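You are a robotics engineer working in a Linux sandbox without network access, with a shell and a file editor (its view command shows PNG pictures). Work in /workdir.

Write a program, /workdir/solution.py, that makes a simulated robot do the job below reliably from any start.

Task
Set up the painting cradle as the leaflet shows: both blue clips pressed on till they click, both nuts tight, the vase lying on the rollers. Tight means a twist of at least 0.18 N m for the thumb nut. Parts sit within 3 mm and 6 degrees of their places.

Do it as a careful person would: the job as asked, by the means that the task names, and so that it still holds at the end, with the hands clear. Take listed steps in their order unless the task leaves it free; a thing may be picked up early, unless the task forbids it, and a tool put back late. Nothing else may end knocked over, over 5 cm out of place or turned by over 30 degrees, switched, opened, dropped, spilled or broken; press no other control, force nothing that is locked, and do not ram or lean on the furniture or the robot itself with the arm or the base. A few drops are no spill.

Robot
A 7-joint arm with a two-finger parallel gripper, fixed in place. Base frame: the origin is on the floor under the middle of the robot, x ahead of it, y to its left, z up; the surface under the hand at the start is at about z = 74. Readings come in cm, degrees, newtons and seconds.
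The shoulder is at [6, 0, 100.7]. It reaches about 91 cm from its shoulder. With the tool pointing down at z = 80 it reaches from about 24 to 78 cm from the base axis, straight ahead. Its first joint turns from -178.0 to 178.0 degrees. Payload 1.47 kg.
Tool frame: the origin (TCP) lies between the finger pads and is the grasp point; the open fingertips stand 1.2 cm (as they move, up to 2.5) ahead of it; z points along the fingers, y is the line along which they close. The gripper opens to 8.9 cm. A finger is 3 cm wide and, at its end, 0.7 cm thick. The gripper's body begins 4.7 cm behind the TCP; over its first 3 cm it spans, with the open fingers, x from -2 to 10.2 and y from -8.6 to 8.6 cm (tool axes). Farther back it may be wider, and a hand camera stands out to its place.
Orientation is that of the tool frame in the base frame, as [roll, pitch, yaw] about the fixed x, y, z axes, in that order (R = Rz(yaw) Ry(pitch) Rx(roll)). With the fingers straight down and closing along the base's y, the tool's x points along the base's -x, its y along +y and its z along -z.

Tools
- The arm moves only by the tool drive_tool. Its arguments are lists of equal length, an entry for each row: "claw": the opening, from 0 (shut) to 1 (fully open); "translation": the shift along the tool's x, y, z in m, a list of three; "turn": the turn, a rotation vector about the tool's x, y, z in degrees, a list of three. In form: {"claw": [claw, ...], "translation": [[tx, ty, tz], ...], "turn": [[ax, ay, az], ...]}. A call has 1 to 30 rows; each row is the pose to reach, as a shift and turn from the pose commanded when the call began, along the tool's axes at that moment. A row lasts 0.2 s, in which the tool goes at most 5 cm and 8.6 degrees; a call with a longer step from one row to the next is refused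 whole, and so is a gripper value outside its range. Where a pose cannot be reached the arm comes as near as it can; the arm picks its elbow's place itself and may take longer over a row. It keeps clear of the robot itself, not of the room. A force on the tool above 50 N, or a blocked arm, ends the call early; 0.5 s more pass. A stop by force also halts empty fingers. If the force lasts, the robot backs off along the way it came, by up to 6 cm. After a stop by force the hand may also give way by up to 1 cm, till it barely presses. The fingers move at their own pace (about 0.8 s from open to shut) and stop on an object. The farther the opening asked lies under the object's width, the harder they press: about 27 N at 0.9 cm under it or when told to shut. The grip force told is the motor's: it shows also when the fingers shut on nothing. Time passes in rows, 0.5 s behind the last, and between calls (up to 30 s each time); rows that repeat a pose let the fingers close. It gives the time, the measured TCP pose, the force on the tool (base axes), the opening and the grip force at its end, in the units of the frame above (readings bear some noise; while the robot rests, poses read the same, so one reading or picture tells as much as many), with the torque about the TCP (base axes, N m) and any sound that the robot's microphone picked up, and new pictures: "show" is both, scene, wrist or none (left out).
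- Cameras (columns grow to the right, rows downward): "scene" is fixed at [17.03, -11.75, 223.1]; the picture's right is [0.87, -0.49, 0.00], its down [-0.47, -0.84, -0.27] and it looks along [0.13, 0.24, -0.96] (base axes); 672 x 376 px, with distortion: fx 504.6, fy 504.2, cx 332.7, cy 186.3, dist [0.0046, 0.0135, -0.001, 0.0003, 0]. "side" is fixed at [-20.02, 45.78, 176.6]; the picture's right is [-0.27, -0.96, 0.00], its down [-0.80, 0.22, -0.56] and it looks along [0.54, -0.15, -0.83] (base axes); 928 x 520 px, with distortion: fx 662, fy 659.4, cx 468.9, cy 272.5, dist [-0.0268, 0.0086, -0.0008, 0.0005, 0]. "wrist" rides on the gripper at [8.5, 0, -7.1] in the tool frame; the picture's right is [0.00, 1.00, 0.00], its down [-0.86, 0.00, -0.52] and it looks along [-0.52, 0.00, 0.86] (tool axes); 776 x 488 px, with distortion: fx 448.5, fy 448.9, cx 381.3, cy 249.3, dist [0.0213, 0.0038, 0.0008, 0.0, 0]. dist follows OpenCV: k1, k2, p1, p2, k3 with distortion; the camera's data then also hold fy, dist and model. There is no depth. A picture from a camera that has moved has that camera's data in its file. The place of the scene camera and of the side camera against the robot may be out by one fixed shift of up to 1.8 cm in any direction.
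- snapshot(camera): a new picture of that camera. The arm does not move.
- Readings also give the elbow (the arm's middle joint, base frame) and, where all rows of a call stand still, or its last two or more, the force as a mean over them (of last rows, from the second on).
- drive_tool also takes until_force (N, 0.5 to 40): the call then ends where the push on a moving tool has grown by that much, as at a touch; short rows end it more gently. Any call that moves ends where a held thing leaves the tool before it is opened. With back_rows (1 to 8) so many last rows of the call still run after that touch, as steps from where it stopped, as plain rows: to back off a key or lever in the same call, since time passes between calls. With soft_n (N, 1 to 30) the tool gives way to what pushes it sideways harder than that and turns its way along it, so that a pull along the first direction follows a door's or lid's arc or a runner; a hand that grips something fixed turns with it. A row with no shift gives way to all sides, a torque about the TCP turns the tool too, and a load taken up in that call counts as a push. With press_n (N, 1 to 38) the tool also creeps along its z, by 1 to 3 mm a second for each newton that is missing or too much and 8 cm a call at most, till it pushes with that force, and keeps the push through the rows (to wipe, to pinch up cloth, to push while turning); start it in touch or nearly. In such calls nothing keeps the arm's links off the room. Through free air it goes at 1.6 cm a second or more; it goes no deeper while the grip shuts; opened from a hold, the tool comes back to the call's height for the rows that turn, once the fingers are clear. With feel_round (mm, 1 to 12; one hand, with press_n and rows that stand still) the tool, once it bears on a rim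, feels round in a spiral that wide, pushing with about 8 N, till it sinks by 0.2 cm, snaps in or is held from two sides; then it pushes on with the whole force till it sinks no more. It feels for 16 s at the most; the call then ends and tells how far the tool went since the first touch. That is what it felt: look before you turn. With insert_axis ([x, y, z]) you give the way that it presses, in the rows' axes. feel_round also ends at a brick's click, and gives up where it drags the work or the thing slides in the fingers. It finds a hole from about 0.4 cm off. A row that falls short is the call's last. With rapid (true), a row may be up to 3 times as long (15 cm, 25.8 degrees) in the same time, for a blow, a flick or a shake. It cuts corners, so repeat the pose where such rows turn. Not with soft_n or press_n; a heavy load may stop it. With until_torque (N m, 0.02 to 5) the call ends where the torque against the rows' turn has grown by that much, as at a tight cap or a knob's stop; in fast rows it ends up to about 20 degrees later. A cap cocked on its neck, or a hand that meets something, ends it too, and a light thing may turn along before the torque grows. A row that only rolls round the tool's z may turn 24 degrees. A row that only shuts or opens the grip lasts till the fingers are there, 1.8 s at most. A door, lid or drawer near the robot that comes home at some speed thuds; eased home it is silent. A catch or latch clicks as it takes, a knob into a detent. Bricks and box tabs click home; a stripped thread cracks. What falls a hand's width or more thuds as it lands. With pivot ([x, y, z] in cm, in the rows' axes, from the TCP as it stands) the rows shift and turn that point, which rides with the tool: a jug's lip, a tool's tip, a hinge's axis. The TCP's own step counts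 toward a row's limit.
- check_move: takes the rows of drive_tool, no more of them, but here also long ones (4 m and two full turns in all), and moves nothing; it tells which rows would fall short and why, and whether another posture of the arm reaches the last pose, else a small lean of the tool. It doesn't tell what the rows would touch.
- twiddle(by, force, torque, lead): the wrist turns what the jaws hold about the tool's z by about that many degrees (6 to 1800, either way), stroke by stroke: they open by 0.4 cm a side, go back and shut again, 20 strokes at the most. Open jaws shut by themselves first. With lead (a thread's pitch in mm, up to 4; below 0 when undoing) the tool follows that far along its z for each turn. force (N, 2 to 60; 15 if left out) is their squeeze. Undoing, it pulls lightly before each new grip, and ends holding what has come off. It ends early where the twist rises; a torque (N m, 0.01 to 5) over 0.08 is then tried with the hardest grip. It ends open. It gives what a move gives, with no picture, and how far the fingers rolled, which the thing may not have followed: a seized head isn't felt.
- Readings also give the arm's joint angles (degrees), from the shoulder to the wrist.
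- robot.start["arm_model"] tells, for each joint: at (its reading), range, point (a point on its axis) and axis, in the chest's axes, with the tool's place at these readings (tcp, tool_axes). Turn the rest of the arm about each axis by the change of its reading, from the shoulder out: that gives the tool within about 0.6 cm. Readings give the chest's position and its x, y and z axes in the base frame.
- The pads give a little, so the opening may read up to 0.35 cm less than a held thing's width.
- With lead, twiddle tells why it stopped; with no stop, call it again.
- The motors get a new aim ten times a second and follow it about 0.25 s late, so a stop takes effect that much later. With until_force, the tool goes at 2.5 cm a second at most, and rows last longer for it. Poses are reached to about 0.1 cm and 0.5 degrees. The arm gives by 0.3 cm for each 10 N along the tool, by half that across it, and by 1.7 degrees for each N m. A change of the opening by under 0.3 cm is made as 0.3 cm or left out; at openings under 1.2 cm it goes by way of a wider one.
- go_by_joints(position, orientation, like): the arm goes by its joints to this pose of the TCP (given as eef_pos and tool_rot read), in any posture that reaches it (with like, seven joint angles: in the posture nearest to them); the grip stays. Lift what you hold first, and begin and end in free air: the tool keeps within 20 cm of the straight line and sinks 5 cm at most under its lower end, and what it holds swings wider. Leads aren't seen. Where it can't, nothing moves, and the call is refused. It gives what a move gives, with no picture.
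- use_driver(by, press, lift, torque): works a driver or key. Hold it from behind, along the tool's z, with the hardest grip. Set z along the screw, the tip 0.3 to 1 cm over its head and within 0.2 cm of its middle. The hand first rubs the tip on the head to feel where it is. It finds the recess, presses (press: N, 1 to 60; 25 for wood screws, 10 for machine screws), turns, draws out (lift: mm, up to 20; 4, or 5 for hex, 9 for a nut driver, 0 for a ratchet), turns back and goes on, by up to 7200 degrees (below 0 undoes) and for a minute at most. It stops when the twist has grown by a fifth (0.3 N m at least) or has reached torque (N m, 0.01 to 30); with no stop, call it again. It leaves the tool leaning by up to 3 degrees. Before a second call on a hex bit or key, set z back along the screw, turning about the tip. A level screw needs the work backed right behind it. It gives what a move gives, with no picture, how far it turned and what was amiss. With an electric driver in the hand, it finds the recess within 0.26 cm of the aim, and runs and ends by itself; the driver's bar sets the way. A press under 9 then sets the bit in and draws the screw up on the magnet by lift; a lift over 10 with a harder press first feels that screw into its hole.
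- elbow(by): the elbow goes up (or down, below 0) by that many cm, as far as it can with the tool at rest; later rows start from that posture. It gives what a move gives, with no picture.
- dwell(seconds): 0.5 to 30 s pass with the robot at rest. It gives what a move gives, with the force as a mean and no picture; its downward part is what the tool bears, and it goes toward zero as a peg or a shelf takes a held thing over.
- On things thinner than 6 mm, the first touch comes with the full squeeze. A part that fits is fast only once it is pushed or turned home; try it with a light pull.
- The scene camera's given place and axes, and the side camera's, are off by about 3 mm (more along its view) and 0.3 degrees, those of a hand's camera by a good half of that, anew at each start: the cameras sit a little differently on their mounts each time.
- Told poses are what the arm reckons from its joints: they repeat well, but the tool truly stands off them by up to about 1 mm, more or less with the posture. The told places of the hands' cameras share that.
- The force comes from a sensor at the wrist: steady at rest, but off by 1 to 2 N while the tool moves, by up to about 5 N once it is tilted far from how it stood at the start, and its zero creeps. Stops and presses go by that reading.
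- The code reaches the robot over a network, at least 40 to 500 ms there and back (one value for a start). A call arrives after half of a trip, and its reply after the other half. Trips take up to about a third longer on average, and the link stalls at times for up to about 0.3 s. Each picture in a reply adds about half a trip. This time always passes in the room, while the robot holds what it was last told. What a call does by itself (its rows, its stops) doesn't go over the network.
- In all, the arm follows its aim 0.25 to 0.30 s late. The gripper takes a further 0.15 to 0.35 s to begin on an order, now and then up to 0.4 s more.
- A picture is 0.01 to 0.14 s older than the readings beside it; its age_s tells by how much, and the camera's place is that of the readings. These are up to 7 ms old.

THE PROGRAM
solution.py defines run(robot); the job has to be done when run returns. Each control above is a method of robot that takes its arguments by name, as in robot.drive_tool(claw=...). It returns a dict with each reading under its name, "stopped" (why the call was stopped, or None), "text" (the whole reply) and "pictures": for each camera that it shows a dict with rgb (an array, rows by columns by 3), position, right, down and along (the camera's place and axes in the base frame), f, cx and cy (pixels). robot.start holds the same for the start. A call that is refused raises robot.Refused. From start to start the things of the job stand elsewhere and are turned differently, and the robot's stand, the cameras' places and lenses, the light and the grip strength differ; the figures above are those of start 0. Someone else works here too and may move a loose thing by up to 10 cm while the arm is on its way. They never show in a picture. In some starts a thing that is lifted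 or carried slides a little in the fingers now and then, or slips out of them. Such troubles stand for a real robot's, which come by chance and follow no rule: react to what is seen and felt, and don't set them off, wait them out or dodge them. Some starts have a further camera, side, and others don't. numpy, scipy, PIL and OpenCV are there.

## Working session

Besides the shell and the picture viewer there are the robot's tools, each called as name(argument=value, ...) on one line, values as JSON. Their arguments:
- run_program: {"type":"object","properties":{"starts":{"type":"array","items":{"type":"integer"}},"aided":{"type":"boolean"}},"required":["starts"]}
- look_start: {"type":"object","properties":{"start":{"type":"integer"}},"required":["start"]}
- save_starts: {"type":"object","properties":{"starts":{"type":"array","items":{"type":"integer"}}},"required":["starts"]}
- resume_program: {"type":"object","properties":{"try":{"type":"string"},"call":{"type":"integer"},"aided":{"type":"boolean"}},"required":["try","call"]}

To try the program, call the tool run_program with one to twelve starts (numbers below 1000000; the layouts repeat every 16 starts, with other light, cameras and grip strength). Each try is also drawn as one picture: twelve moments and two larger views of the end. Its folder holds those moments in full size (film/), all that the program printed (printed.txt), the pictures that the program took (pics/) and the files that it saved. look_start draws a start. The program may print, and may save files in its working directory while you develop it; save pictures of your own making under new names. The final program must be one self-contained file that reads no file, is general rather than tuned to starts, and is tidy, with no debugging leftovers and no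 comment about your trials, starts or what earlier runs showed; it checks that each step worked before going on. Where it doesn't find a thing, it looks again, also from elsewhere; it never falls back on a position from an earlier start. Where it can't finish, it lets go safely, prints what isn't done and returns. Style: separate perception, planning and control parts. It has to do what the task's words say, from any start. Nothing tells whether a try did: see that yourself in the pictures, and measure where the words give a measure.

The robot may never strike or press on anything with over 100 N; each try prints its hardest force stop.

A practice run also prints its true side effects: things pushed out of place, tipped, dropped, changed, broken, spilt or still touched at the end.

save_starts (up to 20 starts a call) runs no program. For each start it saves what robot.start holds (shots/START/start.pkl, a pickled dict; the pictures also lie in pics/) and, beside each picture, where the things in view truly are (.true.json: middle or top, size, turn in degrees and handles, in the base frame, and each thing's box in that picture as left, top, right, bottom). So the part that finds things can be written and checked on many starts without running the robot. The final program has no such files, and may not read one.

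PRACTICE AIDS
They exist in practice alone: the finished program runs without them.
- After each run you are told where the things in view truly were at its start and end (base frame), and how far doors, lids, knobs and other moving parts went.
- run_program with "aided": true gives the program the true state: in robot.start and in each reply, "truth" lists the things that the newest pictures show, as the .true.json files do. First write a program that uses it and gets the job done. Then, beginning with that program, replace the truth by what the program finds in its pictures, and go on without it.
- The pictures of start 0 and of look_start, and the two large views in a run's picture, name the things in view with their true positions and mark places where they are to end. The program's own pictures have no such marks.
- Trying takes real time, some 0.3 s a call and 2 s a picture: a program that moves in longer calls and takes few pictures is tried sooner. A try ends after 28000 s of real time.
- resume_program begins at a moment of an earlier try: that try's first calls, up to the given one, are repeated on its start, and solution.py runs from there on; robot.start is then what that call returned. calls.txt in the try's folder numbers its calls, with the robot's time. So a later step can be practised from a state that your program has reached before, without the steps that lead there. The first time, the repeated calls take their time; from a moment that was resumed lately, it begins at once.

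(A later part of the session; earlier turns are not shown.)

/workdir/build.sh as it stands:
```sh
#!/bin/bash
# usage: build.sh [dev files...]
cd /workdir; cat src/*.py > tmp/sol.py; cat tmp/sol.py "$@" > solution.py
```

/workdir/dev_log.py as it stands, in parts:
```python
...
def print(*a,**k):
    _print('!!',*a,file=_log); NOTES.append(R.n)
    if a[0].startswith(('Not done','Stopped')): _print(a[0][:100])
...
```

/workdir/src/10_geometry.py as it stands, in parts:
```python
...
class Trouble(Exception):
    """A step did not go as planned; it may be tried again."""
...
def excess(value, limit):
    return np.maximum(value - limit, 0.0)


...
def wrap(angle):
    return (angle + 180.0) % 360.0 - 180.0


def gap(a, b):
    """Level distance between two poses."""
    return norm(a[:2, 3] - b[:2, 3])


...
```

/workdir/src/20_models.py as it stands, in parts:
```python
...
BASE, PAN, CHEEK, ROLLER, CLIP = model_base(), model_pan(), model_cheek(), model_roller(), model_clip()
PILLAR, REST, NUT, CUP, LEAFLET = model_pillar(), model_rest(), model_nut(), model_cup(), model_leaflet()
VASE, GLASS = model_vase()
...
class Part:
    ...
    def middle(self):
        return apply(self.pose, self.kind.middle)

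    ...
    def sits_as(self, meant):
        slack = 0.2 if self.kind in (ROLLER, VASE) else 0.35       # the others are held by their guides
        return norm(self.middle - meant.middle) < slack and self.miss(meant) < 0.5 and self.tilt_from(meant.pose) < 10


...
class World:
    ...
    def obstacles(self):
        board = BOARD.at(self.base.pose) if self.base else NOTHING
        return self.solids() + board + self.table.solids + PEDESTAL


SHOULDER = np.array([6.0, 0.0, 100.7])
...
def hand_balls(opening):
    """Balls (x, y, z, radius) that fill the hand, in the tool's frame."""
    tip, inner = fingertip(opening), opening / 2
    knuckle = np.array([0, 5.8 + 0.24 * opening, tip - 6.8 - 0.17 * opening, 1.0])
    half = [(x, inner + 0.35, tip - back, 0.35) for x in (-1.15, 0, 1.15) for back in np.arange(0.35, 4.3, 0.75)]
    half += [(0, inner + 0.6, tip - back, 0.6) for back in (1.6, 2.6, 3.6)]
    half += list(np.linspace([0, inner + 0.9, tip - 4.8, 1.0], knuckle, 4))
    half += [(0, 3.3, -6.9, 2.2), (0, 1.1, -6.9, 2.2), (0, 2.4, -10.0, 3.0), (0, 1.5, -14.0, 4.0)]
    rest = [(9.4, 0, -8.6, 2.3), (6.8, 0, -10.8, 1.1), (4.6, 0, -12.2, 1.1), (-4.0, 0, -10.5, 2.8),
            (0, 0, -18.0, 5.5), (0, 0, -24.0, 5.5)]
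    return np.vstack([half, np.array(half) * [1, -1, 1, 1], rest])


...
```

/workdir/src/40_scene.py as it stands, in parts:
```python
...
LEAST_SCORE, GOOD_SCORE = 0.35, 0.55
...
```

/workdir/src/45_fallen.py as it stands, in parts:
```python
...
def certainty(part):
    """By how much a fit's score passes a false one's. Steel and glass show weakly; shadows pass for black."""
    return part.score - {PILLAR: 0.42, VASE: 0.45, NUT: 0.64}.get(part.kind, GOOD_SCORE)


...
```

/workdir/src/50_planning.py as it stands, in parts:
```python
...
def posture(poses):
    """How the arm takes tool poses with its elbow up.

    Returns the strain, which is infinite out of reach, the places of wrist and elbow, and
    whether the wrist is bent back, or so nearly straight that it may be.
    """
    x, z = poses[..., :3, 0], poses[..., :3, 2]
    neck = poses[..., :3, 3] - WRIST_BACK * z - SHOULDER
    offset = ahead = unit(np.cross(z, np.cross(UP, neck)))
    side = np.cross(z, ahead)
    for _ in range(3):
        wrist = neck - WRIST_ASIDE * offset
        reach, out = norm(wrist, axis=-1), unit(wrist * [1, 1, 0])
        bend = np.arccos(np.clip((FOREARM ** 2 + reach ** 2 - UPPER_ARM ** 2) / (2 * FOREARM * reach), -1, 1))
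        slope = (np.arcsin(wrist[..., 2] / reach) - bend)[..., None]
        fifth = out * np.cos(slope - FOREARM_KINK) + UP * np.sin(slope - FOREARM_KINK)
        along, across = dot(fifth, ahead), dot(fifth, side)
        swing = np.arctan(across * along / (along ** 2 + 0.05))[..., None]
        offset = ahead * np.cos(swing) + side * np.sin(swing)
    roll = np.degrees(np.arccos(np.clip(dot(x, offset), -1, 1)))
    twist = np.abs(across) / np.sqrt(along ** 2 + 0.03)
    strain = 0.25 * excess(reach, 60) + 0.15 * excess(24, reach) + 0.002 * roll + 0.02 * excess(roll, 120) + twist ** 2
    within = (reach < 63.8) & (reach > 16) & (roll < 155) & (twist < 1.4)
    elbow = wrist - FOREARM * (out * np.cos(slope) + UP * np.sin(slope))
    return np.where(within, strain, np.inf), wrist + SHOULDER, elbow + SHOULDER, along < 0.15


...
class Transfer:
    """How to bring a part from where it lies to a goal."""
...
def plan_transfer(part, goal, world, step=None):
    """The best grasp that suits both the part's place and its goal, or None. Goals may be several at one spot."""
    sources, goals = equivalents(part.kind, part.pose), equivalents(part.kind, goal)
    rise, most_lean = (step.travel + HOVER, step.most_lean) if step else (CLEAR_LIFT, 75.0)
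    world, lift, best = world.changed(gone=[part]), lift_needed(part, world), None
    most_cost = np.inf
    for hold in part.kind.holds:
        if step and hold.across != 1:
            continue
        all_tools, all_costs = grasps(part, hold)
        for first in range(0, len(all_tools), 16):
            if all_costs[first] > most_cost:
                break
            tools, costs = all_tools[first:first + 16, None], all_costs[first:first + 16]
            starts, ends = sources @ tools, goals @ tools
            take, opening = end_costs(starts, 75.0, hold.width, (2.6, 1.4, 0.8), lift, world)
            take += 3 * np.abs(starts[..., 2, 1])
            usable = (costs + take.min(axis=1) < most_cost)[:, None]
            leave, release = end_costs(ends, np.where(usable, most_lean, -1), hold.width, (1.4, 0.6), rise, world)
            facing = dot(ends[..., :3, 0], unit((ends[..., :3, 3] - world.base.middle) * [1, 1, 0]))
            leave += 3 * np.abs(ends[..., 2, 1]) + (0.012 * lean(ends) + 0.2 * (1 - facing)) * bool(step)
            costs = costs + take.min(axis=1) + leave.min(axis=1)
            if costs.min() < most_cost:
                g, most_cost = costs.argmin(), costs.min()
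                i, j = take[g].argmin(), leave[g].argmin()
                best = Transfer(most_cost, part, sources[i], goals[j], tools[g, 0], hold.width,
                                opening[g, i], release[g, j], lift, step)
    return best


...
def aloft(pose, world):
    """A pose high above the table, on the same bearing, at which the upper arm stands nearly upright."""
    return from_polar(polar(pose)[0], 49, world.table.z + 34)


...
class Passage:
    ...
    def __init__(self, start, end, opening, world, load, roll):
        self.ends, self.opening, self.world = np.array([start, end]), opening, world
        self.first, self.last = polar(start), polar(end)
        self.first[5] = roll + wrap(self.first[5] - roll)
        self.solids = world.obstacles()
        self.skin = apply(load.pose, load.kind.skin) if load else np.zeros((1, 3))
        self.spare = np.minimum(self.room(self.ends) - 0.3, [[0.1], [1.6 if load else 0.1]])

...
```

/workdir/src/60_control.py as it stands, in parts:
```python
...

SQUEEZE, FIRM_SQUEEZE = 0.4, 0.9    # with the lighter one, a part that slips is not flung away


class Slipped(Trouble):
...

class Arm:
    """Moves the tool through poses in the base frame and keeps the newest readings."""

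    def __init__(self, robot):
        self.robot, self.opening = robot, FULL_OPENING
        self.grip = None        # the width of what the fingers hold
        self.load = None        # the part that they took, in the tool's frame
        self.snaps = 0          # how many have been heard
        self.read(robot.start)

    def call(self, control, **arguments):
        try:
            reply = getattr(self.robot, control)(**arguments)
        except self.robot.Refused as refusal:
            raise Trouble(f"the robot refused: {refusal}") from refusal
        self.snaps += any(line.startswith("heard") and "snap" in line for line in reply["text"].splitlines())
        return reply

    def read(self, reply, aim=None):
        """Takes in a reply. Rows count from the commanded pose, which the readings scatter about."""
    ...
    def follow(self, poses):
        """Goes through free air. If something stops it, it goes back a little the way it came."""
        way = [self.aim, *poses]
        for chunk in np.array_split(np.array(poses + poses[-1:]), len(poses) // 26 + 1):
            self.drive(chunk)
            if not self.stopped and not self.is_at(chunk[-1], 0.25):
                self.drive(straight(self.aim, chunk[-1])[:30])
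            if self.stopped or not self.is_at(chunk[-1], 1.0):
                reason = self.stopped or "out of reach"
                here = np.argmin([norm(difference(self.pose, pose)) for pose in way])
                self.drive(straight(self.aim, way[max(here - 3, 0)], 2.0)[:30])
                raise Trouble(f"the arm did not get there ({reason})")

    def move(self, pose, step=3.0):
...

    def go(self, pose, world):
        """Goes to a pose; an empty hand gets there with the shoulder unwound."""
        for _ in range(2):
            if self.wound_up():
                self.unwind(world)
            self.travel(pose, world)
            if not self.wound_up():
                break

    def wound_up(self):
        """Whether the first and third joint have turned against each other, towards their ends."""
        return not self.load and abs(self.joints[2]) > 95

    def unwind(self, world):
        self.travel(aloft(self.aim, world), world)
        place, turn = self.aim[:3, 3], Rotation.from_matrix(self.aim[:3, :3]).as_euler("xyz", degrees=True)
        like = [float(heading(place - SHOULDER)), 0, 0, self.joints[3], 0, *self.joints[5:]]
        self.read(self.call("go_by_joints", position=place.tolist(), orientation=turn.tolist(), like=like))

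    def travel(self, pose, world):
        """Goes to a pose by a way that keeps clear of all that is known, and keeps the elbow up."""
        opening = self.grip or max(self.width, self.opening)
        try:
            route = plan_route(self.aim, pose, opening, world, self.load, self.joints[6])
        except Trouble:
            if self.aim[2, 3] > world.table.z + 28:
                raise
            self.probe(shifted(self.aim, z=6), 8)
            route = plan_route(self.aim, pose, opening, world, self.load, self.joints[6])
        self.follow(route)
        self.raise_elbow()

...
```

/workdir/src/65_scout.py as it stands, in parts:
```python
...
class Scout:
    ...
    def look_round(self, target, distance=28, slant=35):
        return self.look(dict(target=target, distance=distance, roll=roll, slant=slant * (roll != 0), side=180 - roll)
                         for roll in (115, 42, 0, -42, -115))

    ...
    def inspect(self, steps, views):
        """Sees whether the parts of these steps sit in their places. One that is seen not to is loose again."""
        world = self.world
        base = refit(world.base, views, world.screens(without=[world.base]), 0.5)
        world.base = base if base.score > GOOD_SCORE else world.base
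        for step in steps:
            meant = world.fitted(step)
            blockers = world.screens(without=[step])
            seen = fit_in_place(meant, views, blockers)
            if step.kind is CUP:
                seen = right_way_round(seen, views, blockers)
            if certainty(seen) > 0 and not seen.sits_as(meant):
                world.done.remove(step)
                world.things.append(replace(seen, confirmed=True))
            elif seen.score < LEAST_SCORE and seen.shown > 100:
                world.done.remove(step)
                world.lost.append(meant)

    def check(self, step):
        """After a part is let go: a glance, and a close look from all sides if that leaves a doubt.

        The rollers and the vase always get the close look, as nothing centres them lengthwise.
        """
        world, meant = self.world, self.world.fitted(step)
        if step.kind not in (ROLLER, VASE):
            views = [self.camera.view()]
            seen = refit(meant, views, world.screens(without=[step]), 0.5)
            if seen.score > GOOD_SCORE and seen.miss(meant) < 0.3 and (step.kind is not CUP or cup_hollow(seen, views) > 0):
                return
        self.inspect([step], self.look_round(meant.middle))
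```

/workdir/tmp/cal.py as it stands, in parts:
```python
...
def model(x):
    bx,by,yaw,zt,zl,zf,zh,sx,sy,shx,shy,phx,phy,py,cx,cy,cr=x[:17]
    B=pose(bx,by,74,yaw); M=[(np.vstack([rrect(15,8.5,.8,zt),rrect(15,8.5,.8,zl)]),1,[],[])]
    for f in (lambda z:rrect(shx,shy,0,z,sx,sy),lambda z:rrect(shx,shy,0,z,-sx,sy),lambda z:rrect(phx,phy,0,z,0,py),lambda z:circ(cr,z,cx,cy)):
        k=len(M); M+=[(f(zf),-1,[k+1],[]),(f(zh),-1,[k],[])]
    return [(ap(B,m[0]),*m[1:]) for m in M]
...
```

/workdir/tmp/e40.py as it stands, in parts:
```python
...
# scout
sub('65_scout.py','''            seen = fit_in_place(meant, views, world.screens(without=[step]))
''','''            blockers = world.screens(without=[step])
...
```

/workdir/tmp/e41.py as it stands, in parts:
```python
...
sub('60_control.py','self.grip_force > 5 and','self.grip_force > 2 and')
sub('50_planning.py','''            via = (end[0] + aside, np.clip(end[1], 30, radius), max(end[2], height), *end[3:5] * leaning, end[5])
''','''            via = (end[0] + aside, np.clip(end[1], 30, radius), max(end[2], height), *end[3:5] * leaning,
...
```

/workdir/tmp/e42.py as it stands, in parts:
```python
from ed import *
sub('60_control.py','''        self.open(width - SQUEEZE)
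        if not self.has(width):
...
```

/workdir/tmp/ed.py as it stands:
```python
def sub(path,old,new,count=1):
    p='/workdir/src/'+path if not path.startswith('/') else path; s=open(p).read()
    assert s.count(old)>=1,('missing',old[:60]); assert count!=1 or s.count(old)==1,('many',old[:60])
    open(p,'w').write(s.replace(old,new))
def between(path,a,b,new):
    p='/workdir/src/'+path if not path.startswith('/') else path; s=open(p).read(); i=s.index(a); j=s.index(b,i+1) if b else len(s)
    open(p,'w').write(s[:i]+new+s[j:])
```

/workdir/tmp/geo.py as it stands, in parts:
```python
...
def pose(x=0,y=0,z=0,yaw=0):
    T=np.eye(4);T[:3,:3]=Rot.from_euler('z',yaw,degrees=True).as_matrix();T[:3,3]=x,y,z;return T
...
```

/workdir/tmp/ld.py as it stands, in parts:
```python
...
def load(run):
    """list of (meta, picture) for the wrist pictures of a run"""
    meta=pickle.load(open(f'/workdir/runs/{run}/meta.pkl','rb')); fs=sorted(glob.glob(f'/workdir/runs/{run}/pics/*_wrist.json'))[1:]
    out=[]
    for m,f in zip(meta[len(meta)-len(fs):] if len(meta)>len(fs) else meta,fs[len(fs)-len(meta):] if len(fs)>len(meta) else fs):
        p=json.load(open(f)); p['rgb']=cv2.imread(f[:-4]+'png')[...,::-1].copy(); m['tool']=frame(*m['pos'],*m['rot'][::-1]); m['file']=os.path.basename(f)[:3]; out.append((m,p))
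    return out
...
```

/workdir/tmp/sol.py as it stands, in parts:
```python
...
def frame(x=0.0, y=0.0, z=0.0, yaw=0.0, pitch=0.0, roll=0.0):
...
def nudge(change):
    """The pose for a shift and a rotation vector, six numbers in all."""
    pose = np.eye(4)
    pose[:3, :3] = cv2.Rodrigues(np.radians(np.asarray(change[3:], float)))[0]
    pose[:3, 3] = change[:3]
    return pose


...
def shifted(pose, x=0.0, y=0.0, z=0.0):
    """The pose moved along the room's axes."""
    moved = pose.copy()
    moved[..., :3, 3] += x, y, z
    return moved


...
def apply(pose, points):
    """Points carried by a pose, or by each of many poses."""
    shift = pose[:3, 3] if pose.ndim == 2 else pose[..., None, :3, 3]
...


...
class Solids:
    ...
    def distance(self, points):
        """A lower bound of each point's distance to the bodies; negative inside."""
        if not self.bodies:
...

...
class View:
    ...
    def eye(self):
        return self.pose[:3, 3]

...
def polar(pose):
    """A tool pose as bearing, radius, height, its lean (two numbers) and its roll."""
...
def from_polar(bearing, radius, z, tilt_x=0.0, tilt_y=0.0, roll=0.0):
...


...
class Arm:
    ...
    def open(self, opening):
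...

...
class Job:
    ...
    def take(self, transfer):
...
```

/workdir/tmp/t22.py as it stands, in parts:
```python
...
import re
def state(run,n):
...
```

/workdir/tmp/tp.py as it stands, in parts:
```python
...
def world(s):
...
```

```bash
cd /workdir; grep -E "^> |^!|go_by|joint [0-9]" runs/030_start50/log.txt | awk '/take.*thumb nut/{f=1} f' | sed -e 's/F\[[^]]*\]//' | cut -c1-260 | head -40
```

```text
> take @359 thumb nut cost1.4 lean0/0 open5.1/3.9
> put @368 thumb nut cost1.4 lean0/0 open5.1/3.9
! put @369 Slipped: the part has left the fingers
!! thumb nut: the part has left the fingers
> search @371 thumb nut thumb nut
> look_for @371 thumb nut [31.3 11.5 78.1] thumb nut
> take @382 thumb nut cost1.4 lean0/0 open5.1/3.9
> put @391 thumb nut cost1.4 lean0/0 open5.1/3.9
> tighten @397
> shove @402 
> search @408 thumb nut thumb nut
> look_for @408 thumb nut [36.  -2.4 75. ] thumb nut
> take @419 thumb nut cost3.8 lean42/49 open5.1/3.9
> set_down @426 thumb nut cost3.8 lean42/49 open5.1/3.9
> search @430 thumb nut thumb nut
> look_for @430 thumb nut [ 37.5 -10.5  76.7] thumb nut
> take @442 thumb nut cost6.7 lean43/50 open5.1/3.9
> set_down @448 thumb nut cost6.7 lean43/50 open5.1/3.9
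> search @453 thumb nut thumb nut
> look_for @453 thumb nut [ 41.5 -18.5  76.3] thumb nut
  #455 drive 23  t1417 p[35.24,-21.44,91.51] r[-172.1,1.5,-102.7]  w8.88 g0.0 J[23,72,-107,128,-107,-95,175] out of reach,approached as far as the arm can: row 13 (row 13: joint 6,7 at its end (1 is at the shoulder); short by 0.2 cm and 5.0 degrees)
  #456 drive 6  t1418 p[35.13,-21.52,91.5] r[-171.7,2.0,-103.1]  w8.88 g0.0 J[22,72,-107,128,-106,-95,175] out of reach,approached as far as the arm can: row 1 (row 1: joint 6,7 at its end (1 is at the shoulder); short by 0.3 cm and 6.0 degrees)
!! a view is left out: the arm did not get there (out of reach)
  #458 drive 16  t1423 p[44.95,-27.97,106.75] r[-179.8,-0.8,-39.5]  w8.88 g0.0 J[-25,38,-25,49,-165,-95,176] out of reach,approached as far as the arm can: row 13 (row 13: joint 6,7 at its end (1 is at the shoulder); short by 1.7 cm and 4.0 degrees)
  #459 drive 1  t1424 p[45.04,-27.9,106.83] r[-179.8,-0.7,-39.0]  w8.88 g0.1 J[-25,38,-25,49,-164,-95,175] out of reach,approached as far as the arm can: row 1 (row 1: joint 6,7 at its end (1 is at the shoulder); short by 1.6 cm and 3.0 degrees)
!! a view is left out: the arm did not get there (out of reach)
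> take @467 thumb nut cost1.5 lean0/0 open5.1/3.9
> put @477 thumb nut cost1.5 lean0/0 open5.1/3.9
  #478 drive 24  t1464 p[40.59,0.54,82.2] r[-179.7,0.0,-66.5]  w2.56 g19.0 J[61,87,-99,132,-98,-95,175] out of reach,approached as far as the arm can: row 15 (row 15: joint 6,7 at its end (1 is at the shoulder); short by 1.5 cm and 2.0 degrees)
  #479 drive 4  t1464 p[40.55,0.62,82.28] r[-179.8,0.0,-66.5]  w2.56 g19.0 J[61,87,-99,132,-98,-95,175] out of reach,approached as far as the arm can: row 1 (row 1: joint 6,7 at its end (1 is at the shoulder); short by 3.1 cm and 6.0 degrees)
! put @480 Trouble: the arm did not get there (out of reach)
!! thumb nut: the arm did not get there (out of reach)
> set_down @480 thumb nut cost1.5 lean0/0 open5.1/3.9
> take @485 thumb nut cost1.6 lean0/0 open5.1/3.9
> put @494 thumb nut cost1.6 lean0/0 open5.1/3.9
  #495 drive 18  t1495 p[41.03,6.07,88.84] r[-179.6,-0.2,-53.9]  w2.56 g19.5 J[69,78,-105,125,-108,-95,175] out of reach,approached as far as the arm can: row 13 (row 13: joint 6,7 at its end (1 is at the shoulder); short by 1.0 cm and 2.0 degrees)
  #496 drive 2  t1496 p[40.93,5.98,88.83] r[-179.6,-0.2,-53.9]  w2.56 g19.1 J[69,78,-105,126,-108,-95,175] out of reach,approached as far as the arm can: row 1 (row 1: joint 6,7 at its end (1 is at the shoulder); short by 2.5 cm and 6.0 degrees)
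! put @497 Trouble: the arm did not get there (out of reach)
!! thumb nut: the arm did not get there (out of reach)
> set_down @497 thumb nut cost1.6 lean0/0 open5.1/3.9
```

```bash
cd /workdir; f(){ sed -e 's/F\[[^]]*\]//' -e 's/the force on the tool changed.*/FORCE/' -e 's/ w[0-9.]* g[0-9.]*//' | cut -c1-150; }; grep -E "^  #4(4[1-9]|5[0-4]) " runs/030_start50/log.txt | f; echo; grep -E "^  #3(8[0-9]|9[0-3]) " runs/030_start55/log.txt | f; python - <<'EOF'
import pickle
s=pickle.load(open('/workdir/shots/0/start.pkl','rb'))
for j in s['arm_model']['joints'] if 'joints' in s['arm_model'] else s['arm_model'].items(): print(j)
print({k:v for k,v in s['arm_model'].items() if k!='joints'})
EOF
```

```text
  #441 drive 19  t1370 p[36.72,-3.4,91.92] r[-179.7,3.6,96.8]  J[6,-30,-9,152,-10,57,-94] 
  #443 drive 18  t1381 p[36.61,-5.21,82.84] r[-156.9,37.8,133.7]  J[1,-9,15,158,-56,52,-66] 
  #445 drive 2  t1382 p[36.67,-5.9,82.11] r[-156.9,37.8,133.7]  J[0,-8,14,159,-58,51,-65] 
  #446 drive 21 {'until_force': 8} t1387 p[37.3,-9.97,77.69] r[-156.9,37.8,133.6]  J[-6,3,9,157,-75,46,-56] 
  #447 drive 1  t1389 p[37.32,-9.96,77.69] r[-157.0,37.8,133.2]  J[-6,3,9,157,-74,46,-56] 
  #448 drive 7 {'until_force': 15} t1391 p[37.28,-9.94,80.74] r[-157.0,37.8,133.2]  J[-5,-4,9,158,-68,47,-63] 
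  #449 drive 21  t1395 p[38.23,-13.01,80.89] r[170.6,5.2,33.8]  J[-13,-8,-7,156,-23,28,-34] 
  #450 drive 20  t1400 p[39.11,-18.39,79.78] r[-180.0,-49.7,-3.6]  J[-64,25,6,166,-48,-55,-13] 
  #451 drive 18 {'until_force': 5} t1404 p[39.14,-18.34,76.64] r[-179.7,-50.2,-3.7]  J[-62,35,5,164,-43,-60,-19] stopped in row 18: FORCE
  #452 drive 1  t1406 p[39.15,-18.34,76.63] r[-179.7,-50.2,-3.7]  J[-62,35,5,164,-43,-60,-19] 
  #453 drive 6  t1407 p[33.75,-18.02,81.13] r[-179.8,-50.2,-3.7]  J[-71,20,-3,172,-62,-56,-13] 
  #454 drive 23  t1414 p[34.4,-19.35,91.02] r[-168.3,-13.9,-45.0]  J[41,37,-108,138,-119,-63,121] 

  #380 drive 20  t983 p[50.29,47.47,90.52] r[179.9,-0.9,136.4]  J[28,42,28,72,-19,71,-80] 
  #381 drive 20  t988 p[47.25,49.43,90.39] r[-169.2,0.9,31.0]  J[36,36,14,79,2,63,16] 
  #382 drive 19  t992 p[44.78,50.81,89.6] r[-179.7,18.9,-53.0]  J[44,34,4,84,19,60,91] 
  #384 drive 18  t997 p[48.22,53.56,88.94] r[-150.1,9.8,13.6]  J[30,43,20,77,21,56,22] 
  #386 drive 14  t1000 p[38.94,47.71,90.64] r[-172.4,-1.7,45.2]  J[35,23,21,99,-1,56,9] 
  #387 drive 14  t1004 p[34.31,52.7,91.59] r[-180.0,-46.3,61.8]  J[72,14,-16,133,-28,-14,26] 
  #389 drive 15  t1008 p[30.46,50.69,90.65] r[137.3,-14.7,139.0]  J[94,13,-40,137,-48,-17,-23] 
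  #390 drive 14  t1011 p[27.68,49.07,85.41] r[141.1,22.1,-179.7]  J[117,30,-64,140,-50,-34,-65] 
  #392 drive 16  t1019 p[33.04,41.63,93.48] r[136.8,-22.4,124.3]  J[159,12,-115,151,-49,-22,-12] 
  #393 drive 15  t1022 p[36.43,34.5,96.81] r[179.9,-51.3,48.5]  J[153,28,-125,153,-70,-35,70] 
('at', [79.61, -46.85, -59.04, 121.56, -38.84, 87.78, -147.34])
('range', [[-175.0, 175.0], [-116.0, 118.0], [-175.0, 175.0], [-3.0, 181.0], [-175.0, 175.0], [-95.0, 178.0], [-175.0, 175.0]])
('point', [[6.0, 0.0, 0.0], [6.0, 0.0, 0.0], [2.14, -21.03, 20.04], [6.91, -20.02, 22.01], [38.54, -5.53, 26.74], [38.54, -5.53, 26.74], [44.96, -1.44, 17.04]])
('axis', [[0.0, 0.0, 1.0], [-0.9836, 0.1803, 0.0], [-0.1316, -0.7176, 0.6839], [-0.4002, 0.6697, 0.6256], [0.8416, 0.5387, -0.0382], [-0.5392, 0.8422, -0.0015], [0.0013, -0.0009, -1.0]])
('slides', [False, False, False, False, False, False, False])
('tcp', [44.97, -1.46, 2.06])
('tool_axes', [[-1.0, 0.0005, -0.0013], [0.0005, 1.0, -0.0009], [0.0013, -0.0009, -1.0]])
{'at': [79.61, -46.85, -59.04, 121.56, -38.84, 87.78, -147.34], 'range': [[-175.0, 175.0], [-116.0, 118.0], [-175.0, 175.0], [-3.0, 181.0], [-175.0, 175.0], [-95.0, 178.0], [-175.0, 175.0]], 'point': [[6.0, 0.0, 0.0], [6.0, 0.0, 0.0], [2.14, -21.03, 20.04], [6.91, -20.02, 22.01], [38.54, -5.53, 26.74], [38.54, -5.53, 26.74], [44.96, -1.44, 17.04]], 'axis': [[0.0, 0.0, 1.0], [-0.9836, 0.1803, 0.0], [-0.1316, -0.7176, 0.6839], [-0.4002, 0.6697, 0.6256], [0.8416, 0.5387, -0.0382], [-0.5392, 0.8422, -0.0015], [0.0013, -0.0009, -1.0]], 'slides': [False, False, False, False, False, False, False], 'tcp': [44.97, -1.46, 2.06], 'tool_axes': [[-1.0, 0.0005, -0.0013], [0.0005, 1.0, -0.0009], [0.0013, -0.0009, -1.0]]}
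```

```bash
cd /workdir; cat > dev_x.py <<'EOF'

def fk(model, q):
    T=np.eye(4)
    for at,p,a,x in zip(model['at'],model['point'],model['axis'],q):
        T=T@frame(*p)@nudge([0,0,0,*(np.array(a)*(x-at))])@frame(*-np.array(p))
    E=np.eye(4); E[:3,:3]=np.array(model['tool_axes']).T; E[:3,3]=model['tcp']
    return frame(z=100.7)@T@E
def run(robot):
    m=robot.start['arm_model']; np.set_printoptions(precision=0,suppress=True,linewidth=200)
    def go(P,like,tag):
        t=go.t
        try:
            r=robot.go_by_joints(position=P[:3,3].tolist(),orientation=Rotation.from_matrix(P[:3,:3]).as_euler('xyz',degrees=True).tolist(),like=[float(x) for x in like])
            go.t=r['time_s']; print(tag,np.array(r['eef_pos']),np.array(r['joint angles']),round(go.t-t,1),r['stopped']); return r['joint angles']
        except robot.Refused as e: print(tag,'REFUSED',str(e)[:200])
    go.t=0
    home=lambda b:(from_polar(b,49,108),[b,0,0,96,0,82,0])
    go(*home(-30),'home')
    for q,dz in (([-71,20,-3,172,-62,-56,-13],14),([-25,38,-25,49,-164,-95,175],0),([41,37,-108,138,-119,-63,121],6),([23,72,-107,128,-107,-95,170],6)):
        P=shifted(fk(m,q),z=dz); j=go(P,q,'odd')
        if j:
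            H,like=home(polar(P)[0]); print(np.array([fk(m,np.array(j)+(np.array(like)-j)*s)[:3,3] for s in np.linspace(0,1,6)]).tolist().__repr__()[:0],np.array([fk(m,np.array(j)+(np.array(like)-j)*s)[:3,3] for s in np.linspace(0,1,6)]).ravel())
            go(H,like,'back')
EOF
./build.sh dev_x.py
```

```text
(no output)
```

run_program(starts=[50], aided=true)

```text
start 50: the program ran to its end; ended at 29 s after 9 calls; force stops 2, the hardest at 69 N; side effects: none; picture: runs/031_start50/film.png
truly, at the start (base frame, cm): cradle base middle [47.0, 22.0, 79.0], turned -90.0 degrees; drip pan middle [45.4, -27.3, 74.9], turned 86.0 degrees; slotted cheek middle [59.5, 56.2, 78.0], turned -78.0 degrees; rubber roller middle [30.9, 42.1, 75.4], turned -67.0 degrees; rest pillar middle [37.1, -2.7, 76.9], turned -25.0 degrees; slotted cheek middle [60.7, 50.4, 78.0], turned -78.0 degrees; rubber roller middle [46.9, 50.3, 76.2], turned -76.0 degrees; rest pillar middle [47.6, 0.1, 76.9], turned -100.0 degrees; hand rest middle [30.4, 16.5, 74.6], turned -81.0 degrees; brush cup middle [77.2, -7.6, 76.4], turned -166.0 degrees; half painted vase middle [53.5, -5.3, 80.0], turned -86.0 degrees; keeper clip middle [50.0, 64.0, 74.9], turned 95.0 degrees; thumb nut middle [51.6, -13.5, 74.9], turned -114.0 degrees; keeper clip middle [54.4, 70.9, 74.9], turned 133.0 degrees; thumb nut middle [43.6, -7.7, 74.9], turned -162.0 degrees
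truly, at the end (base frame, cm): cradle base middle [47.0, 22.0, 79.0], turned -90.0 degrees; drip pan middle [45.4, -27.3, 74.9], turned 86.0 degrees; slotted cheek middle [59.5, 56.2, 78.0], turned -78.0 degrees; rubber roller middle [30.9, 42.1, 75.4], turned -67.0 degrees; rest pillar middle [37.1, -2.7, 76.9], turned -25.0 degrees; slotted cheek middle [60.7, 50.4, 78.0], turned -78.0 degrees; rubber roller middle [46.9, 50.3, 76.2], turned -76.0 degrees; rest pillar middle [47.6, 0.1, 76.9], turned -100.0 degrees; hand rest middle [30.4, 16.5, 74.6], turned -81.0 degrees; brush cup middle [77.2, -7.6, 76.4], turned -166.0 degrees; half painted vase middle [53.5, -5.3, 80.0], turned -86.0 degrees; keeper clip middle [50.0, 64.0, 74.9], turned 95.0 degrees; thumb nut middle [51.6, -13.5, 74.9], turned -114.0 degrees; keeper clip middle [54.4, 70.9, 74.9], turned 133.0 degrees; thumb nut middle [43.6, -7.7, 74.9], turned -162.0 degrees
home [ 48. -24. 108.] [-36.   2.   6.  96.  -0.  82.  -0.] 3.2 None
odd [ 44. -37. 109.] [-55. -12.  18. 124. -41.  40.  25.] 2.0 the force on the tool passed its limit at 69 N (the readings are from after the stop); the commanded pose is now the measured one
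 [ 44. -37. 108.  44. -37. 109.  44. -36. 109.  45. -33. 109.  45. -30. 109.  47. -27. 110.]
back [ 47. -27. 108.] [-48.   2.  15.  96.  -0.  82.   0.] 1.6 None
odd [ 54. -28. 112.] [ -49.   11.    0.   92. -130.  -49.  123.] 4.9 the arm was blocked (hand on something outside); the commanded pose is now the measured one
 [ 54. -28. 112.  61. -34. 122.  60. -43. 128.  54. -47. 125.  49. -42. 116.  46. -28. 110.]
back [ 46. -28. 108.] [-22.   2. -14.  96.   0.  82.  -0.] 3.7 None
odd [ 34. -19.  97.] [  42.   41. -115.  131. -123.  -74.  126.] 5.0 None
 [ 34. -19.  97.  46. -33.  95.  51. -45.  99.  49. -50. 103.  46. -44. 105.  46. -28. 110.]
back [ 46. -28. 108.] [-24.   2. -10.  96.   0.  82.  -0.] 4.7 None
odd [ 42. -36.  93.] [  9.  18. -43. 112. -32.  62.  11.] 2.0 the force on the tool passed its limit at 50 N (the readings are from after the stop); the commanded pose is now the measured one
 [ 42. -36.  93.  43. -35.  95.  44. -34.  97.  44. -32. 101.  45. -31. 105.  45. -28. 110.]
back [ 46. -29. 108.] [-34.   2.  -2.  95.  -0.  82.   0.] 1.7 None
```

View /workdir/runs/031_start50/film.png

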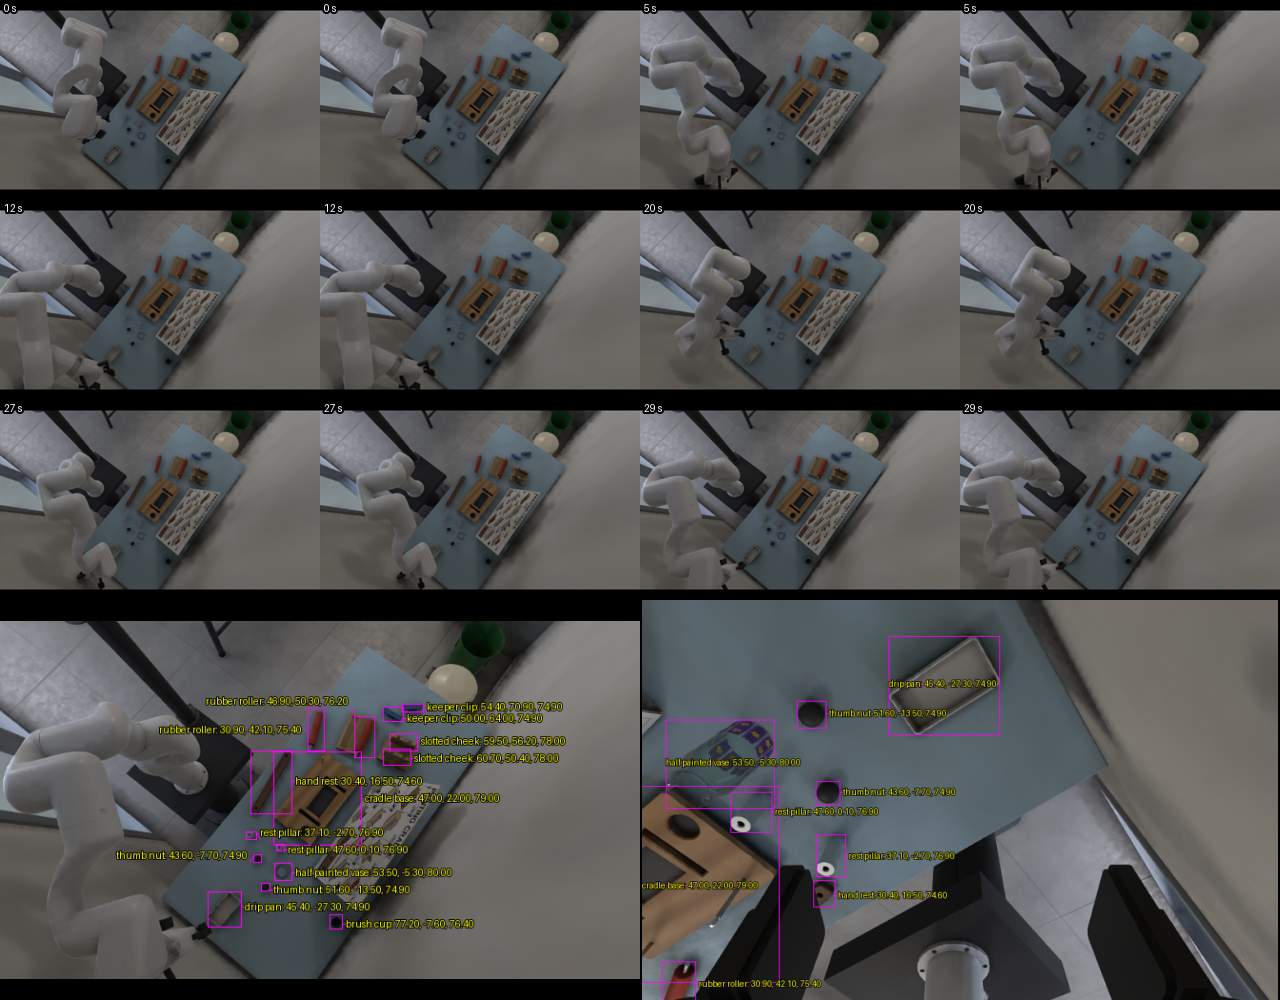

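```bash
cd /workdir; grep -m1 "find leaflet" runs/030_start50/log.txt; n=$(grep -m1 "held up" runs/030_start50/log.txt); echo $n; grep -nE "^> |^!|FOUND|took" runs/030_start50/log.txt | awk '/hand rest/' | cut -c1-170 | head -30
```

```text
    @12 find leaflet [([70.7, 21.2, 87.3], 0.63)]
! take @301 Trouble: the fingers were held up on the way to the hand rest
311:> take @272 hand rest cost1.5 lean0/0 open5.4/4.2
321:> put @281 hand rest cost1.5 lean0/0 open5.4/4.2
324:!! hand rest: the part has left the fingers
327:> search @284 hand rest hand rest
328:> look_for @284 hand rest [37.3 21.6 86.8] hand rest
337:    @295 find_fallen 20s FOUND hand rest [34.73 21.03 74.73] mytilt0 s0.82  err[0.03 0.03 0.13] 0.2 tilt0
338:> take @295 hand rest cost1.4 lean0/0 open5.4/4.2
345:! take @301 Trouble: the fingers were held up on the way to the hand rest
346:!! hand rest: the fingers were held up on the way to the hand rest
347:> search @301 hand rest hand rest
348:> look_for @301 hand rest [34.7 21.  74.7] hand rest
356:    @312 find_fallen 20s FOUND hand rest [34.73 21.02 74.73] mytilt0 s0.85 confirmed err[0.03 0.02 0.13] 0.2 tilt0
357:> take @312 hand rest cost1.4 lean0/0 open5.4/4.2
364:! take @318 Trouble: the fingers were held up on the way to the hand rest
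365:!! hand rest: the fingers were held up on the way to the hand rest
366:> search @318 hand rest hand rest
367:> look_for @318 hand rest [34.7 21.  74.7] hand rest
375:    @329 find_fallen 21s FOUND hand rest [34.72 21.04 74.73] mytilt0 s0.84 confirmed err[0.02 0.04 0.13] 0.2 tilt0
376:> take @329 hand rest cost1.9 lean0/0 open4.2/4.2
384:! take @336 Trouble: the fingers were held up on the way to the hand rest
385:!! hand rest: the fingers were held up on the way to the hand rest
386:> search @336 hand rest hand rest
387:> look_for @336 hand rest [34.7 21.  74.7] hand rest
394:    @346 find_fallen 21s FOUND hand rest [34.72 21.06 74.73] mytilt0 s0.87 confirmed err[0.02 0.06 0.13] 0.3 tilt0
395:> take @346 hand rest cost1.9 lean20/20 open5.4/4.2
402:> put @352 hand rest cost1.9 lean20/20 open5.4/4.2
```

```bash
cd /workdir; sed -n '338,345p;377,384p;396,401p' runs/030_start50/log.txt | sed -e 's/the force on the tool changed.*got/FORCE/' | cut -c1-220; sed -n '/^def model_rest/,/^def model_nut/p;/^BOARD/p;/^def holds_along/,/^$/p' src/20_models.py; cd tmp; cat > t42.py <<'EOF'
from t22 import *
for n in (299,334):
    w,P,J,wd=state('030_start50',n)
    w.things=[t for t in w.things if t.kind is not REST]
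    b=hand_balls(wd); d=w.obstacles().distance(apply(P,b[:,:3]))-b[:,3]
    for i in np.argsort(d)[:3]: print(n,b[i].round(1),apply(P,b[i,:3]).round(1),d[i].round(2))
    print(w.table.z, w.base.pose[:3,3])
EOF
python t42.py
```

```text
> take @295 hand rest cost1.4 lean0/0 open5.4/4.2
  #296 drive 18  t746 p[34.41,25.49,83.83] r[179.9,0.2,94.1] F[-0.5,0.4,0.3] w5.36 g0.0 J[44,-4,-2,145,-1,39,-52] 
    @297 sight hand rest s0.93 n278 d[ 0.03 -0.03  0.    0.   -0.   -0.26] err[0.06 0.   0.13] -0.0 tilt0
  #298 drive 2  t748 p[34.42,25.48,82.85] r[179.9,0.2,94.1] F[-0.4,0.3,0.2] w5.36 g0.0 J[44,-3,-2,146,-1,37,-52] 
  #299 drive 20 {'until_force': 8} t752 p[34.5,25.46,77.37] r[-180.0,-0.2,94.1] F[-1.6,0.3,2.4] w5.36 g0.1 J[44,6,-2,147,1,26,-53] stopped in row 20: FORCE
  #300 drive 1  t753 p[34.51,25.46,77.38] r[-180.0,-0.2,94.1] F[-1.3,0.5,1.5] w5.36 g0.0 J[44,6,-2,147,1,26,-53] 
  #301 drive 6  t755 p[34.37,25.54,83.83] r[179.8,0.1,94.1] F[-0.4,0.4,0.2] w5.36 g0.0 J[44,-4,-2,146,0,39,-52] 
! take @301 Trouble: the fingers were held up on the way to the hand rest
  #330 drive 24  t867 p[32.38,20.47,91.25] r[178.4,-0.8,23.9] F[-0.2,0.3,0.1] w4.2 g0.0 J[19,-24,20,149,8,54,8] 
  #331 drive 24  t872 p[35.04,16.55,83.84] r[-180.0,-0.2,-85.7] F[-0.1,0.4,0.3] w4.2 g0.1 J[-6,-16,38,154,15,40,104] 
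    @332 sight hand rest s0.83 n281 d[-0.03  0.04 -0.   -0.   -0.    0.16] err[-0.01  0.07  0.13] 0.4 tilt0
  #333 drive 2  t874 p[35.05,16.56,82.93] r[-180.0,-0.2,-85.7] F[-0.2,0.3,0.4] w4.2 g0.2 J[-7,-14,38,155,14,38,105] 
  #334 drive 21 {'until_force': 8} t878 p[35.06,16.51,77.56] r[-179.9,-0.2,-85.7] F[-0.2,0.5,0.9] w4.2 g0.1 J[-11,-2,42,157,2,25,114] stopped in row 21: FORCE
  #335 drive 1  t879 p[35.06,16.51,77.56] r[-180.0,-0.2,-85.7] F[-0.2,0.4,0.5] w4.2 g0.1 J[-11,-2,42,157,2,25,114] 
  #336 drive 6  t881 p[35.0,16.52,83.88] r[179.8,0.2,-85.7] F[0.0,0.4,0.2] w4.2 g0.0 J[-6,-16,38,154,16,40,103] 
! take @336 Trouble: the fingers were held up on the way to the hand rest
  #347 drive 20  t926 p[34.15,27.85,83.52] r[-179.7,20.1,94.5] F[0.0,0.8,0.6] w5.36 g0.0 J[27,10,25,129,-20,60,-30] 
    @348 sight hand rest s0.77 n230 d[-0.02  0.03  0.    0.    0.   -0.16] err[0.   0.09 0.13] 0.1 tilt0
  #349 drive 2  t927 p[34.25,27.51,82.65] r[179.8,19.8,94.3] F[0.0,0.8,0.4] w5.36 g0.0 J[26,10,25,130,-21,58,-29] 
  #350 drive 21 {'until_force': 8} t932 p[34.31,25.47,77.03] r[179.8,19.9,94.3] F[-1.1,0.7,1.0] w5.32 g0.0 J[26,16,22,134,-27,49,-25] 
  #351 drive 1  t934 p[34.42,25.51,76.95] r[179.8,19.8,94.2] F[0.0,0.9,0.6] w2.81 g19.1 J[26,16,22,134,-27,49,-25] 
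  #352 drive 6 {'until_force': 15} t936 p[34.4,25.5,79.94] r[-179.8,19.9,94.4] F[0.1,0.6,-0.1] w2.81 g18.9 J[25,11,24,134,-23,53,-28] 
def holds_along(z, width, aside):
    """The middle of a long part and, as a second choice, a place towards either end."""
    return [Hold((x, 0, z), width, 0.6 * (x != 0)) for x in (0, -aside, aside)]

def model_rest():
    edges = loft([oblong(12.8 - bevel, 1.4 - bevel, z, 0.8 - bevel)
                  for bevel, z in ((0.03, 0.1), (0.03, 1.0), (0.2, 1.2))])
    for x in (-STUD_X, STUD_X):
        edges += patch(circle(0.43, 1.2, x), hole=True)
    holds = [Hold((x, 0, 0.7), 2.8) for x in (-4.5, 4.5)]       # from where the camera sees a hole
    return Kind("hand rest", "walnut", edges, [box((-12.8, 12.8), (-1.4, 1.4), (0, 1.2))], holds)


def model_nut():
BOARD = Solids.around([box((-15, 15), (-8.5, 8.5), (0, BASE_TOP))])     # the base without its pockets
299 [0.  3.3 0.6 0.6] [37.8 25.7 76.8] 0.44
299 [-1.2  3.   1.1  0.4] [37.6 24.5 76.3] 0.61
299 [-1.2  3.   1.9  0.4] [37.6 24.5 75.5] 0.61
74.0971898864898 [47.05  22.039 74.097]
334 [ 0.  -2.7  0.8  0.6] [37.8 16.7 76.8] 0.44
334 [ 1.2 -2.4  2.   0.4] [37.6 15.5 75.6] 0.58
334 [ 1.2 -2.4  1.3  0.4] [37.6 15.5 76.3] 0.58
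74.0971898864898 [47.05  22.039 74.097]
```

```bash
cd /workdir/tmp; cat tp.py; cat ov.py | head -40
```

```text
from tw import *
W=pickle.load(open('/workdir/tmp/worlds.pkl','rb')); K={k.name:k for k in NAMES.values()}
def world(s):
    tp,th,P=W[s]; P=[Part(K[n],p) for n,p in P]; b=[p for p in P if p.kind is BASE][0]; P.remove(b); return World(Table(tp,th),b,P)
def one(s,w=None,all_=False):
    w=w or world(s); out=[]; t0=time.time(); worst=0; worst2=0; H=[]
    for st in leaflet_steps():
        for _ in range(4):
            t1=time.time()
            tr=plan_step(st,w)
            if not isinstance(tr,Transfer): out.append(f'{st.kind.name} NONE'); w.things.remove(w.of(st.kind)[0]); w.done.append(st); break
            worst=max(worst,time.time()-t1)
            p=tr.part; r=norm(p.middle[:2]-SHOULDER[:2]); n=p.kind.name.split()[-1]
            a,b=tr.source@tr.grasp,tr.goal@tr.grasp; rs=''
            w.things.remove(p)
            if tr.towed:
                d=tr.goal[:3,3]-tr.source[:3,3]; rs=f'TOW{d.round(1)}'
                w=w.changed(tr.towed,[Part(t.kind,shifted(t.pose,*d)) for t in tr.towed])
            else:
                pa=Passage(shifted(a,z=2.5),shifted(b,z=st.travel+HOVER if tr.step else 2.5),tr.width,w,Part(p.kind,inv(tr.grasp)),0.); t2=time.time(); rt=low_route(pa); t2=time.time()-t2
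                if rt is None: rs='NOLOW'
                else:
                    hs=apply(np.array(rt),pa.skin)[...,2].min(axis=1)-w.table.z; H.append(f'{n[:3]}{len(rt)}^{np.median(hs):.0f}/{hs.max():.0f}'); worst2=max(worst2,t2)
                if not tr.step: rs+='STAGE'
            if all_ or rs: out.append(f'{n} r{r:.0f} t{lean(a):.0f}/{lean(b):.0f} x{tr.grasp[0,3]:.0f} c{tr.cost:.1f} {rs}')
            if tr.step: w.done.append(st); break
            w.things.append(Part(p.kind,tr.goal))
    return f'{s} {time.time()-t0:.0f}s/{worst:.0f} '+f'/{worst2:.1f} '+'; '.join(out)+(' '+' '.join(H) if s<0 else '')
if __name__=='__main__':
    from multiprocessing import Pool
    for s in Pool(2).imap(one,[int(a) for a in sys.argv[1:]] or sorted(W)): print(s)
"""ov.py RUN call... : pictures with the truth's edges drawn"""
from ld import *
def loadrun(run):
    D=load(run); c,l,e,mount=pickle.load(open(f'/workdir/runs/{run}/cam.pkl','rb')); L=Light(c,l)
    return {m['n']:(m,mkview(m,p,L,e)) for m,p in D},mount
def true_parts(m): return [part_of(t) for t in m['truth'] or [] if t['name'] in NAMES and (t['tilt']<3)]
if __name__=='__main__':
    D,mount=loadrun(sys.argv[1]); ims=[]; ns=[int(a) for a in sys.argv[2:] if a.isdigit()]
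    size=(776,488) if len(ns)<=4 else (517,325) if len(ns)<=9 else (388,244)
    for n in ns:
        m,v=D[n]; ims.append(crop(v,[] if 'raw' in sys.argv else [(p.kind,p.pose) for p in true_parts(m) if p.kind is not LEAFLET],size,text=str(n),box_=1))
    sheet(ims,cols=1552//size[0])
```

```bash
cd /workdir/tmp; export OMP_NUM_THREADS=1 OPENBLAS_NUM_THREADS=1; cat > e3.py <<'EOF'
from ed import *
sub('20_models.py','''    half += [(0, inner + 0.6, tip - back, 0.6) for back in (1.6, 2.6, 3.6)]
''','''    half += [(x, inner + 0.95, tip - back, 0.6) for x in (-0.4, 0.4) for back in (1.35, 2.3, 3.3)]
''')
sub('50_planning.py','''    strain = 0.25 * excess(reach, 60) + 0.15 * excess(24, reach) + 0.002 * roll + 0.02 * excess(roll, 120) + twist ** 2
''','''    bent = along < 0.15
    strain = 0.25 * excess(reach, 60) + 0.15 * excess(24, reach) + 0.002 * roll + 0.02 * excess(roll, 120)
    strain += twist ** 2 + 2 * bent
''')
sub('50_planning.py','elbow + SHOULDER, along < 0.15','elbow + SHOULDER, bent')
sub('50_planning.py','''        self.first[5] = roll + wrap(self.first[5] - roll)
''','''        if abs(self.first[5]) > 140:
            self.first[5] = roll + wrap(self.first[5] - roll)
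''')
sub('50_planning.py','''    """The best grasp that suits both the part's place and its goal, or None. Goals may be several at one spot."""
''','''    """The best grasp that suits both the part's place and its goal, or None. Goals may be several at one spot.

    For a small correction the hand keeps its turn, so that the arm's own errors cancel out.
    """
''')
sub('50_planning.py','''    most_cost = np.inf
    for hold''','''    most_cost, per_turn = np.inf, 5.0 if step and norm(part.middle - apply(goal, part.kind.middle)) < 1.5 else 0.1
    for hold''')
between('50_planning.py','''            costs = costs + take.min(axis=1) + leave.min(axis=1)''','''                best = Transfer(''','''            turns = 1 - starts[..., :3, 0] @ ends[..., :3, 0].swapaxes(1, 2)
            costs = costs[:, None, None] + take[:, :, None] + leave[:, None] + per_turn * turns
            if costs.min() < most_cost:
                (g, i, j), most_cost = np.unravel_index(costs.argmin(), costs.shape), costs.min()
''')
between('60_control.py','    def go(self','    def travel','''    def go(self, pose, world):
        """Goes to a pose. An empty hand that winds the arm up on the way unwinds it and goes again."""
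        if not self.wound_up():
            try:
                self.travel(pose, world)
                if not self.wound_up():
                    return
            except OutOfReach:
                if self.load:
                    raise
        self.unwind(world)
        self.travel(pose, world)

    def wound_up(self):
        """Whether the shoulder's joints have turned against each other, or the wrist is bent the wrong way."""
        return not self.load and (abs(self.joints[2]) > 95 or self.joints[5] < -20 and not posture(self.pose)[3])

    def unwind(self, world):
        """Takes the plainest posture. The hand may swing wide, so that is done high over the table's middle."""
        pose = aloft(world.table.pose, world)
        try:
            self.travel(pose, world)
        except OutOfReach:
            if gap(self.pose, pose) > 15 or self.pose[2, 3] < pose[2, 3] - 6:
                raise
        turn = Rotation.from_matrix(pose[:3, :3]).as_euler("xyz", degrees=True)
        like = [float(polar(pose)[0]), *PLAIN_POSTURE]
        self.read(self.call("go_by_joints", position=pose[:3, 3].tolist(), orientation=turn.tolist(), like=like))

''')
sub('60_control.py','''class Arm:
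''','''class OutOfReach(Trouble):
    """The joints did not get the tool to a pose."""


class Arm:
''')
sub('60_control.py','''is not flung away
''','''is not flung away
PLAIN_POSTURE = (0, 0, 96, 0, 82, 0)    # the second to the seventh joint
''')
sub('60_control.py','''                reason = self.stopped or "out of reach"
''','''                trouble = Trouble(self.stopped) if self.stopped else OutOfReach("the arm did not get there")
''')
sub('60_control.py','''                raise Trouble(f"the arm did not get there ({reason})")
''','''                raise trouble
''')
between('65_scout.py','''            if certainty(seen) > 0 and not seen.sits_as''','''    def check''','''            fine = seen.sits_as(meant) and seen.score > LEAST_SCORE
            if not fine and (certainty(seen) > 0 or seen.shown > 100):
                world.done.remove(step)
                if certainty(seen) > 0:
                    world.things.append(replace(seen, confirmed=True))
                else:
                    world.lost.append(meant)

''')
sub('65_scout.py','''        self.inspect([step], self.look_round(meant.middle))
''','''        beside = {ROLLER: ROLLER, VASE: CUP}.get(step.kind)
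        self.inspect([other for other in world.done if other is step or other.kind is beside],
                     self.look_round(meant.middle))
''')
sub('65_scout.py','''        The rollers and the vase always get the close look, as nothing centres them lengthwise.
''','''        The rollers and the vase always get the close look, as nothing centres them lengthwise,
        and so does what lies loose beside them.
''')
EOF
python e3.py; cd ..; ./build.sh dev_log.py; grep -n "def gap" -A3 src/10_geometry.py; grep -h "out of reach" runs/030_start50/log.txt | grep -c "stopped"; cd tmp; time python tp.py
```

```text
90:def gap(a, b):
91-    """Level distance between two poses."""
92-    return norm(a[:2, 3] - b[:2, 3])
93-
0
0 9s/1 /0.2 
1 9s/2 /0.2 nut r73 t20/20 x0 c1.6 STAGE
2 10s/2 /0.1 clip r86 t35/35 x2 c4.2 STAGE
3 11s/3 /0.3 cheek r85 t40/40 x4 c6.5 TOW[-2.2  1.2  0. ]; cheek r86 t40/40 x-4 c3.8 STAGE
4 10s/1 /0.2 nut r31 t5/5 x0 c2.1 STAGE
5 9s/2 /0.2 
6 11s/2 /0.2 clip r80 t40/40 x-0 c3.1 STAGE
8 9s/2 /0.2 
9 11s/2 /0.2 nut r77 t25/25 x-0 c2.1 STAGE
10 9s/1 /0.2 
11 10s/2 /0.2 
13 9s/1 /0.2 
14 10s/1 /0.3 
15 9s/1 /0.2 
real	1m8.416s
user	2m12.484s
sys	0m2.989s
```

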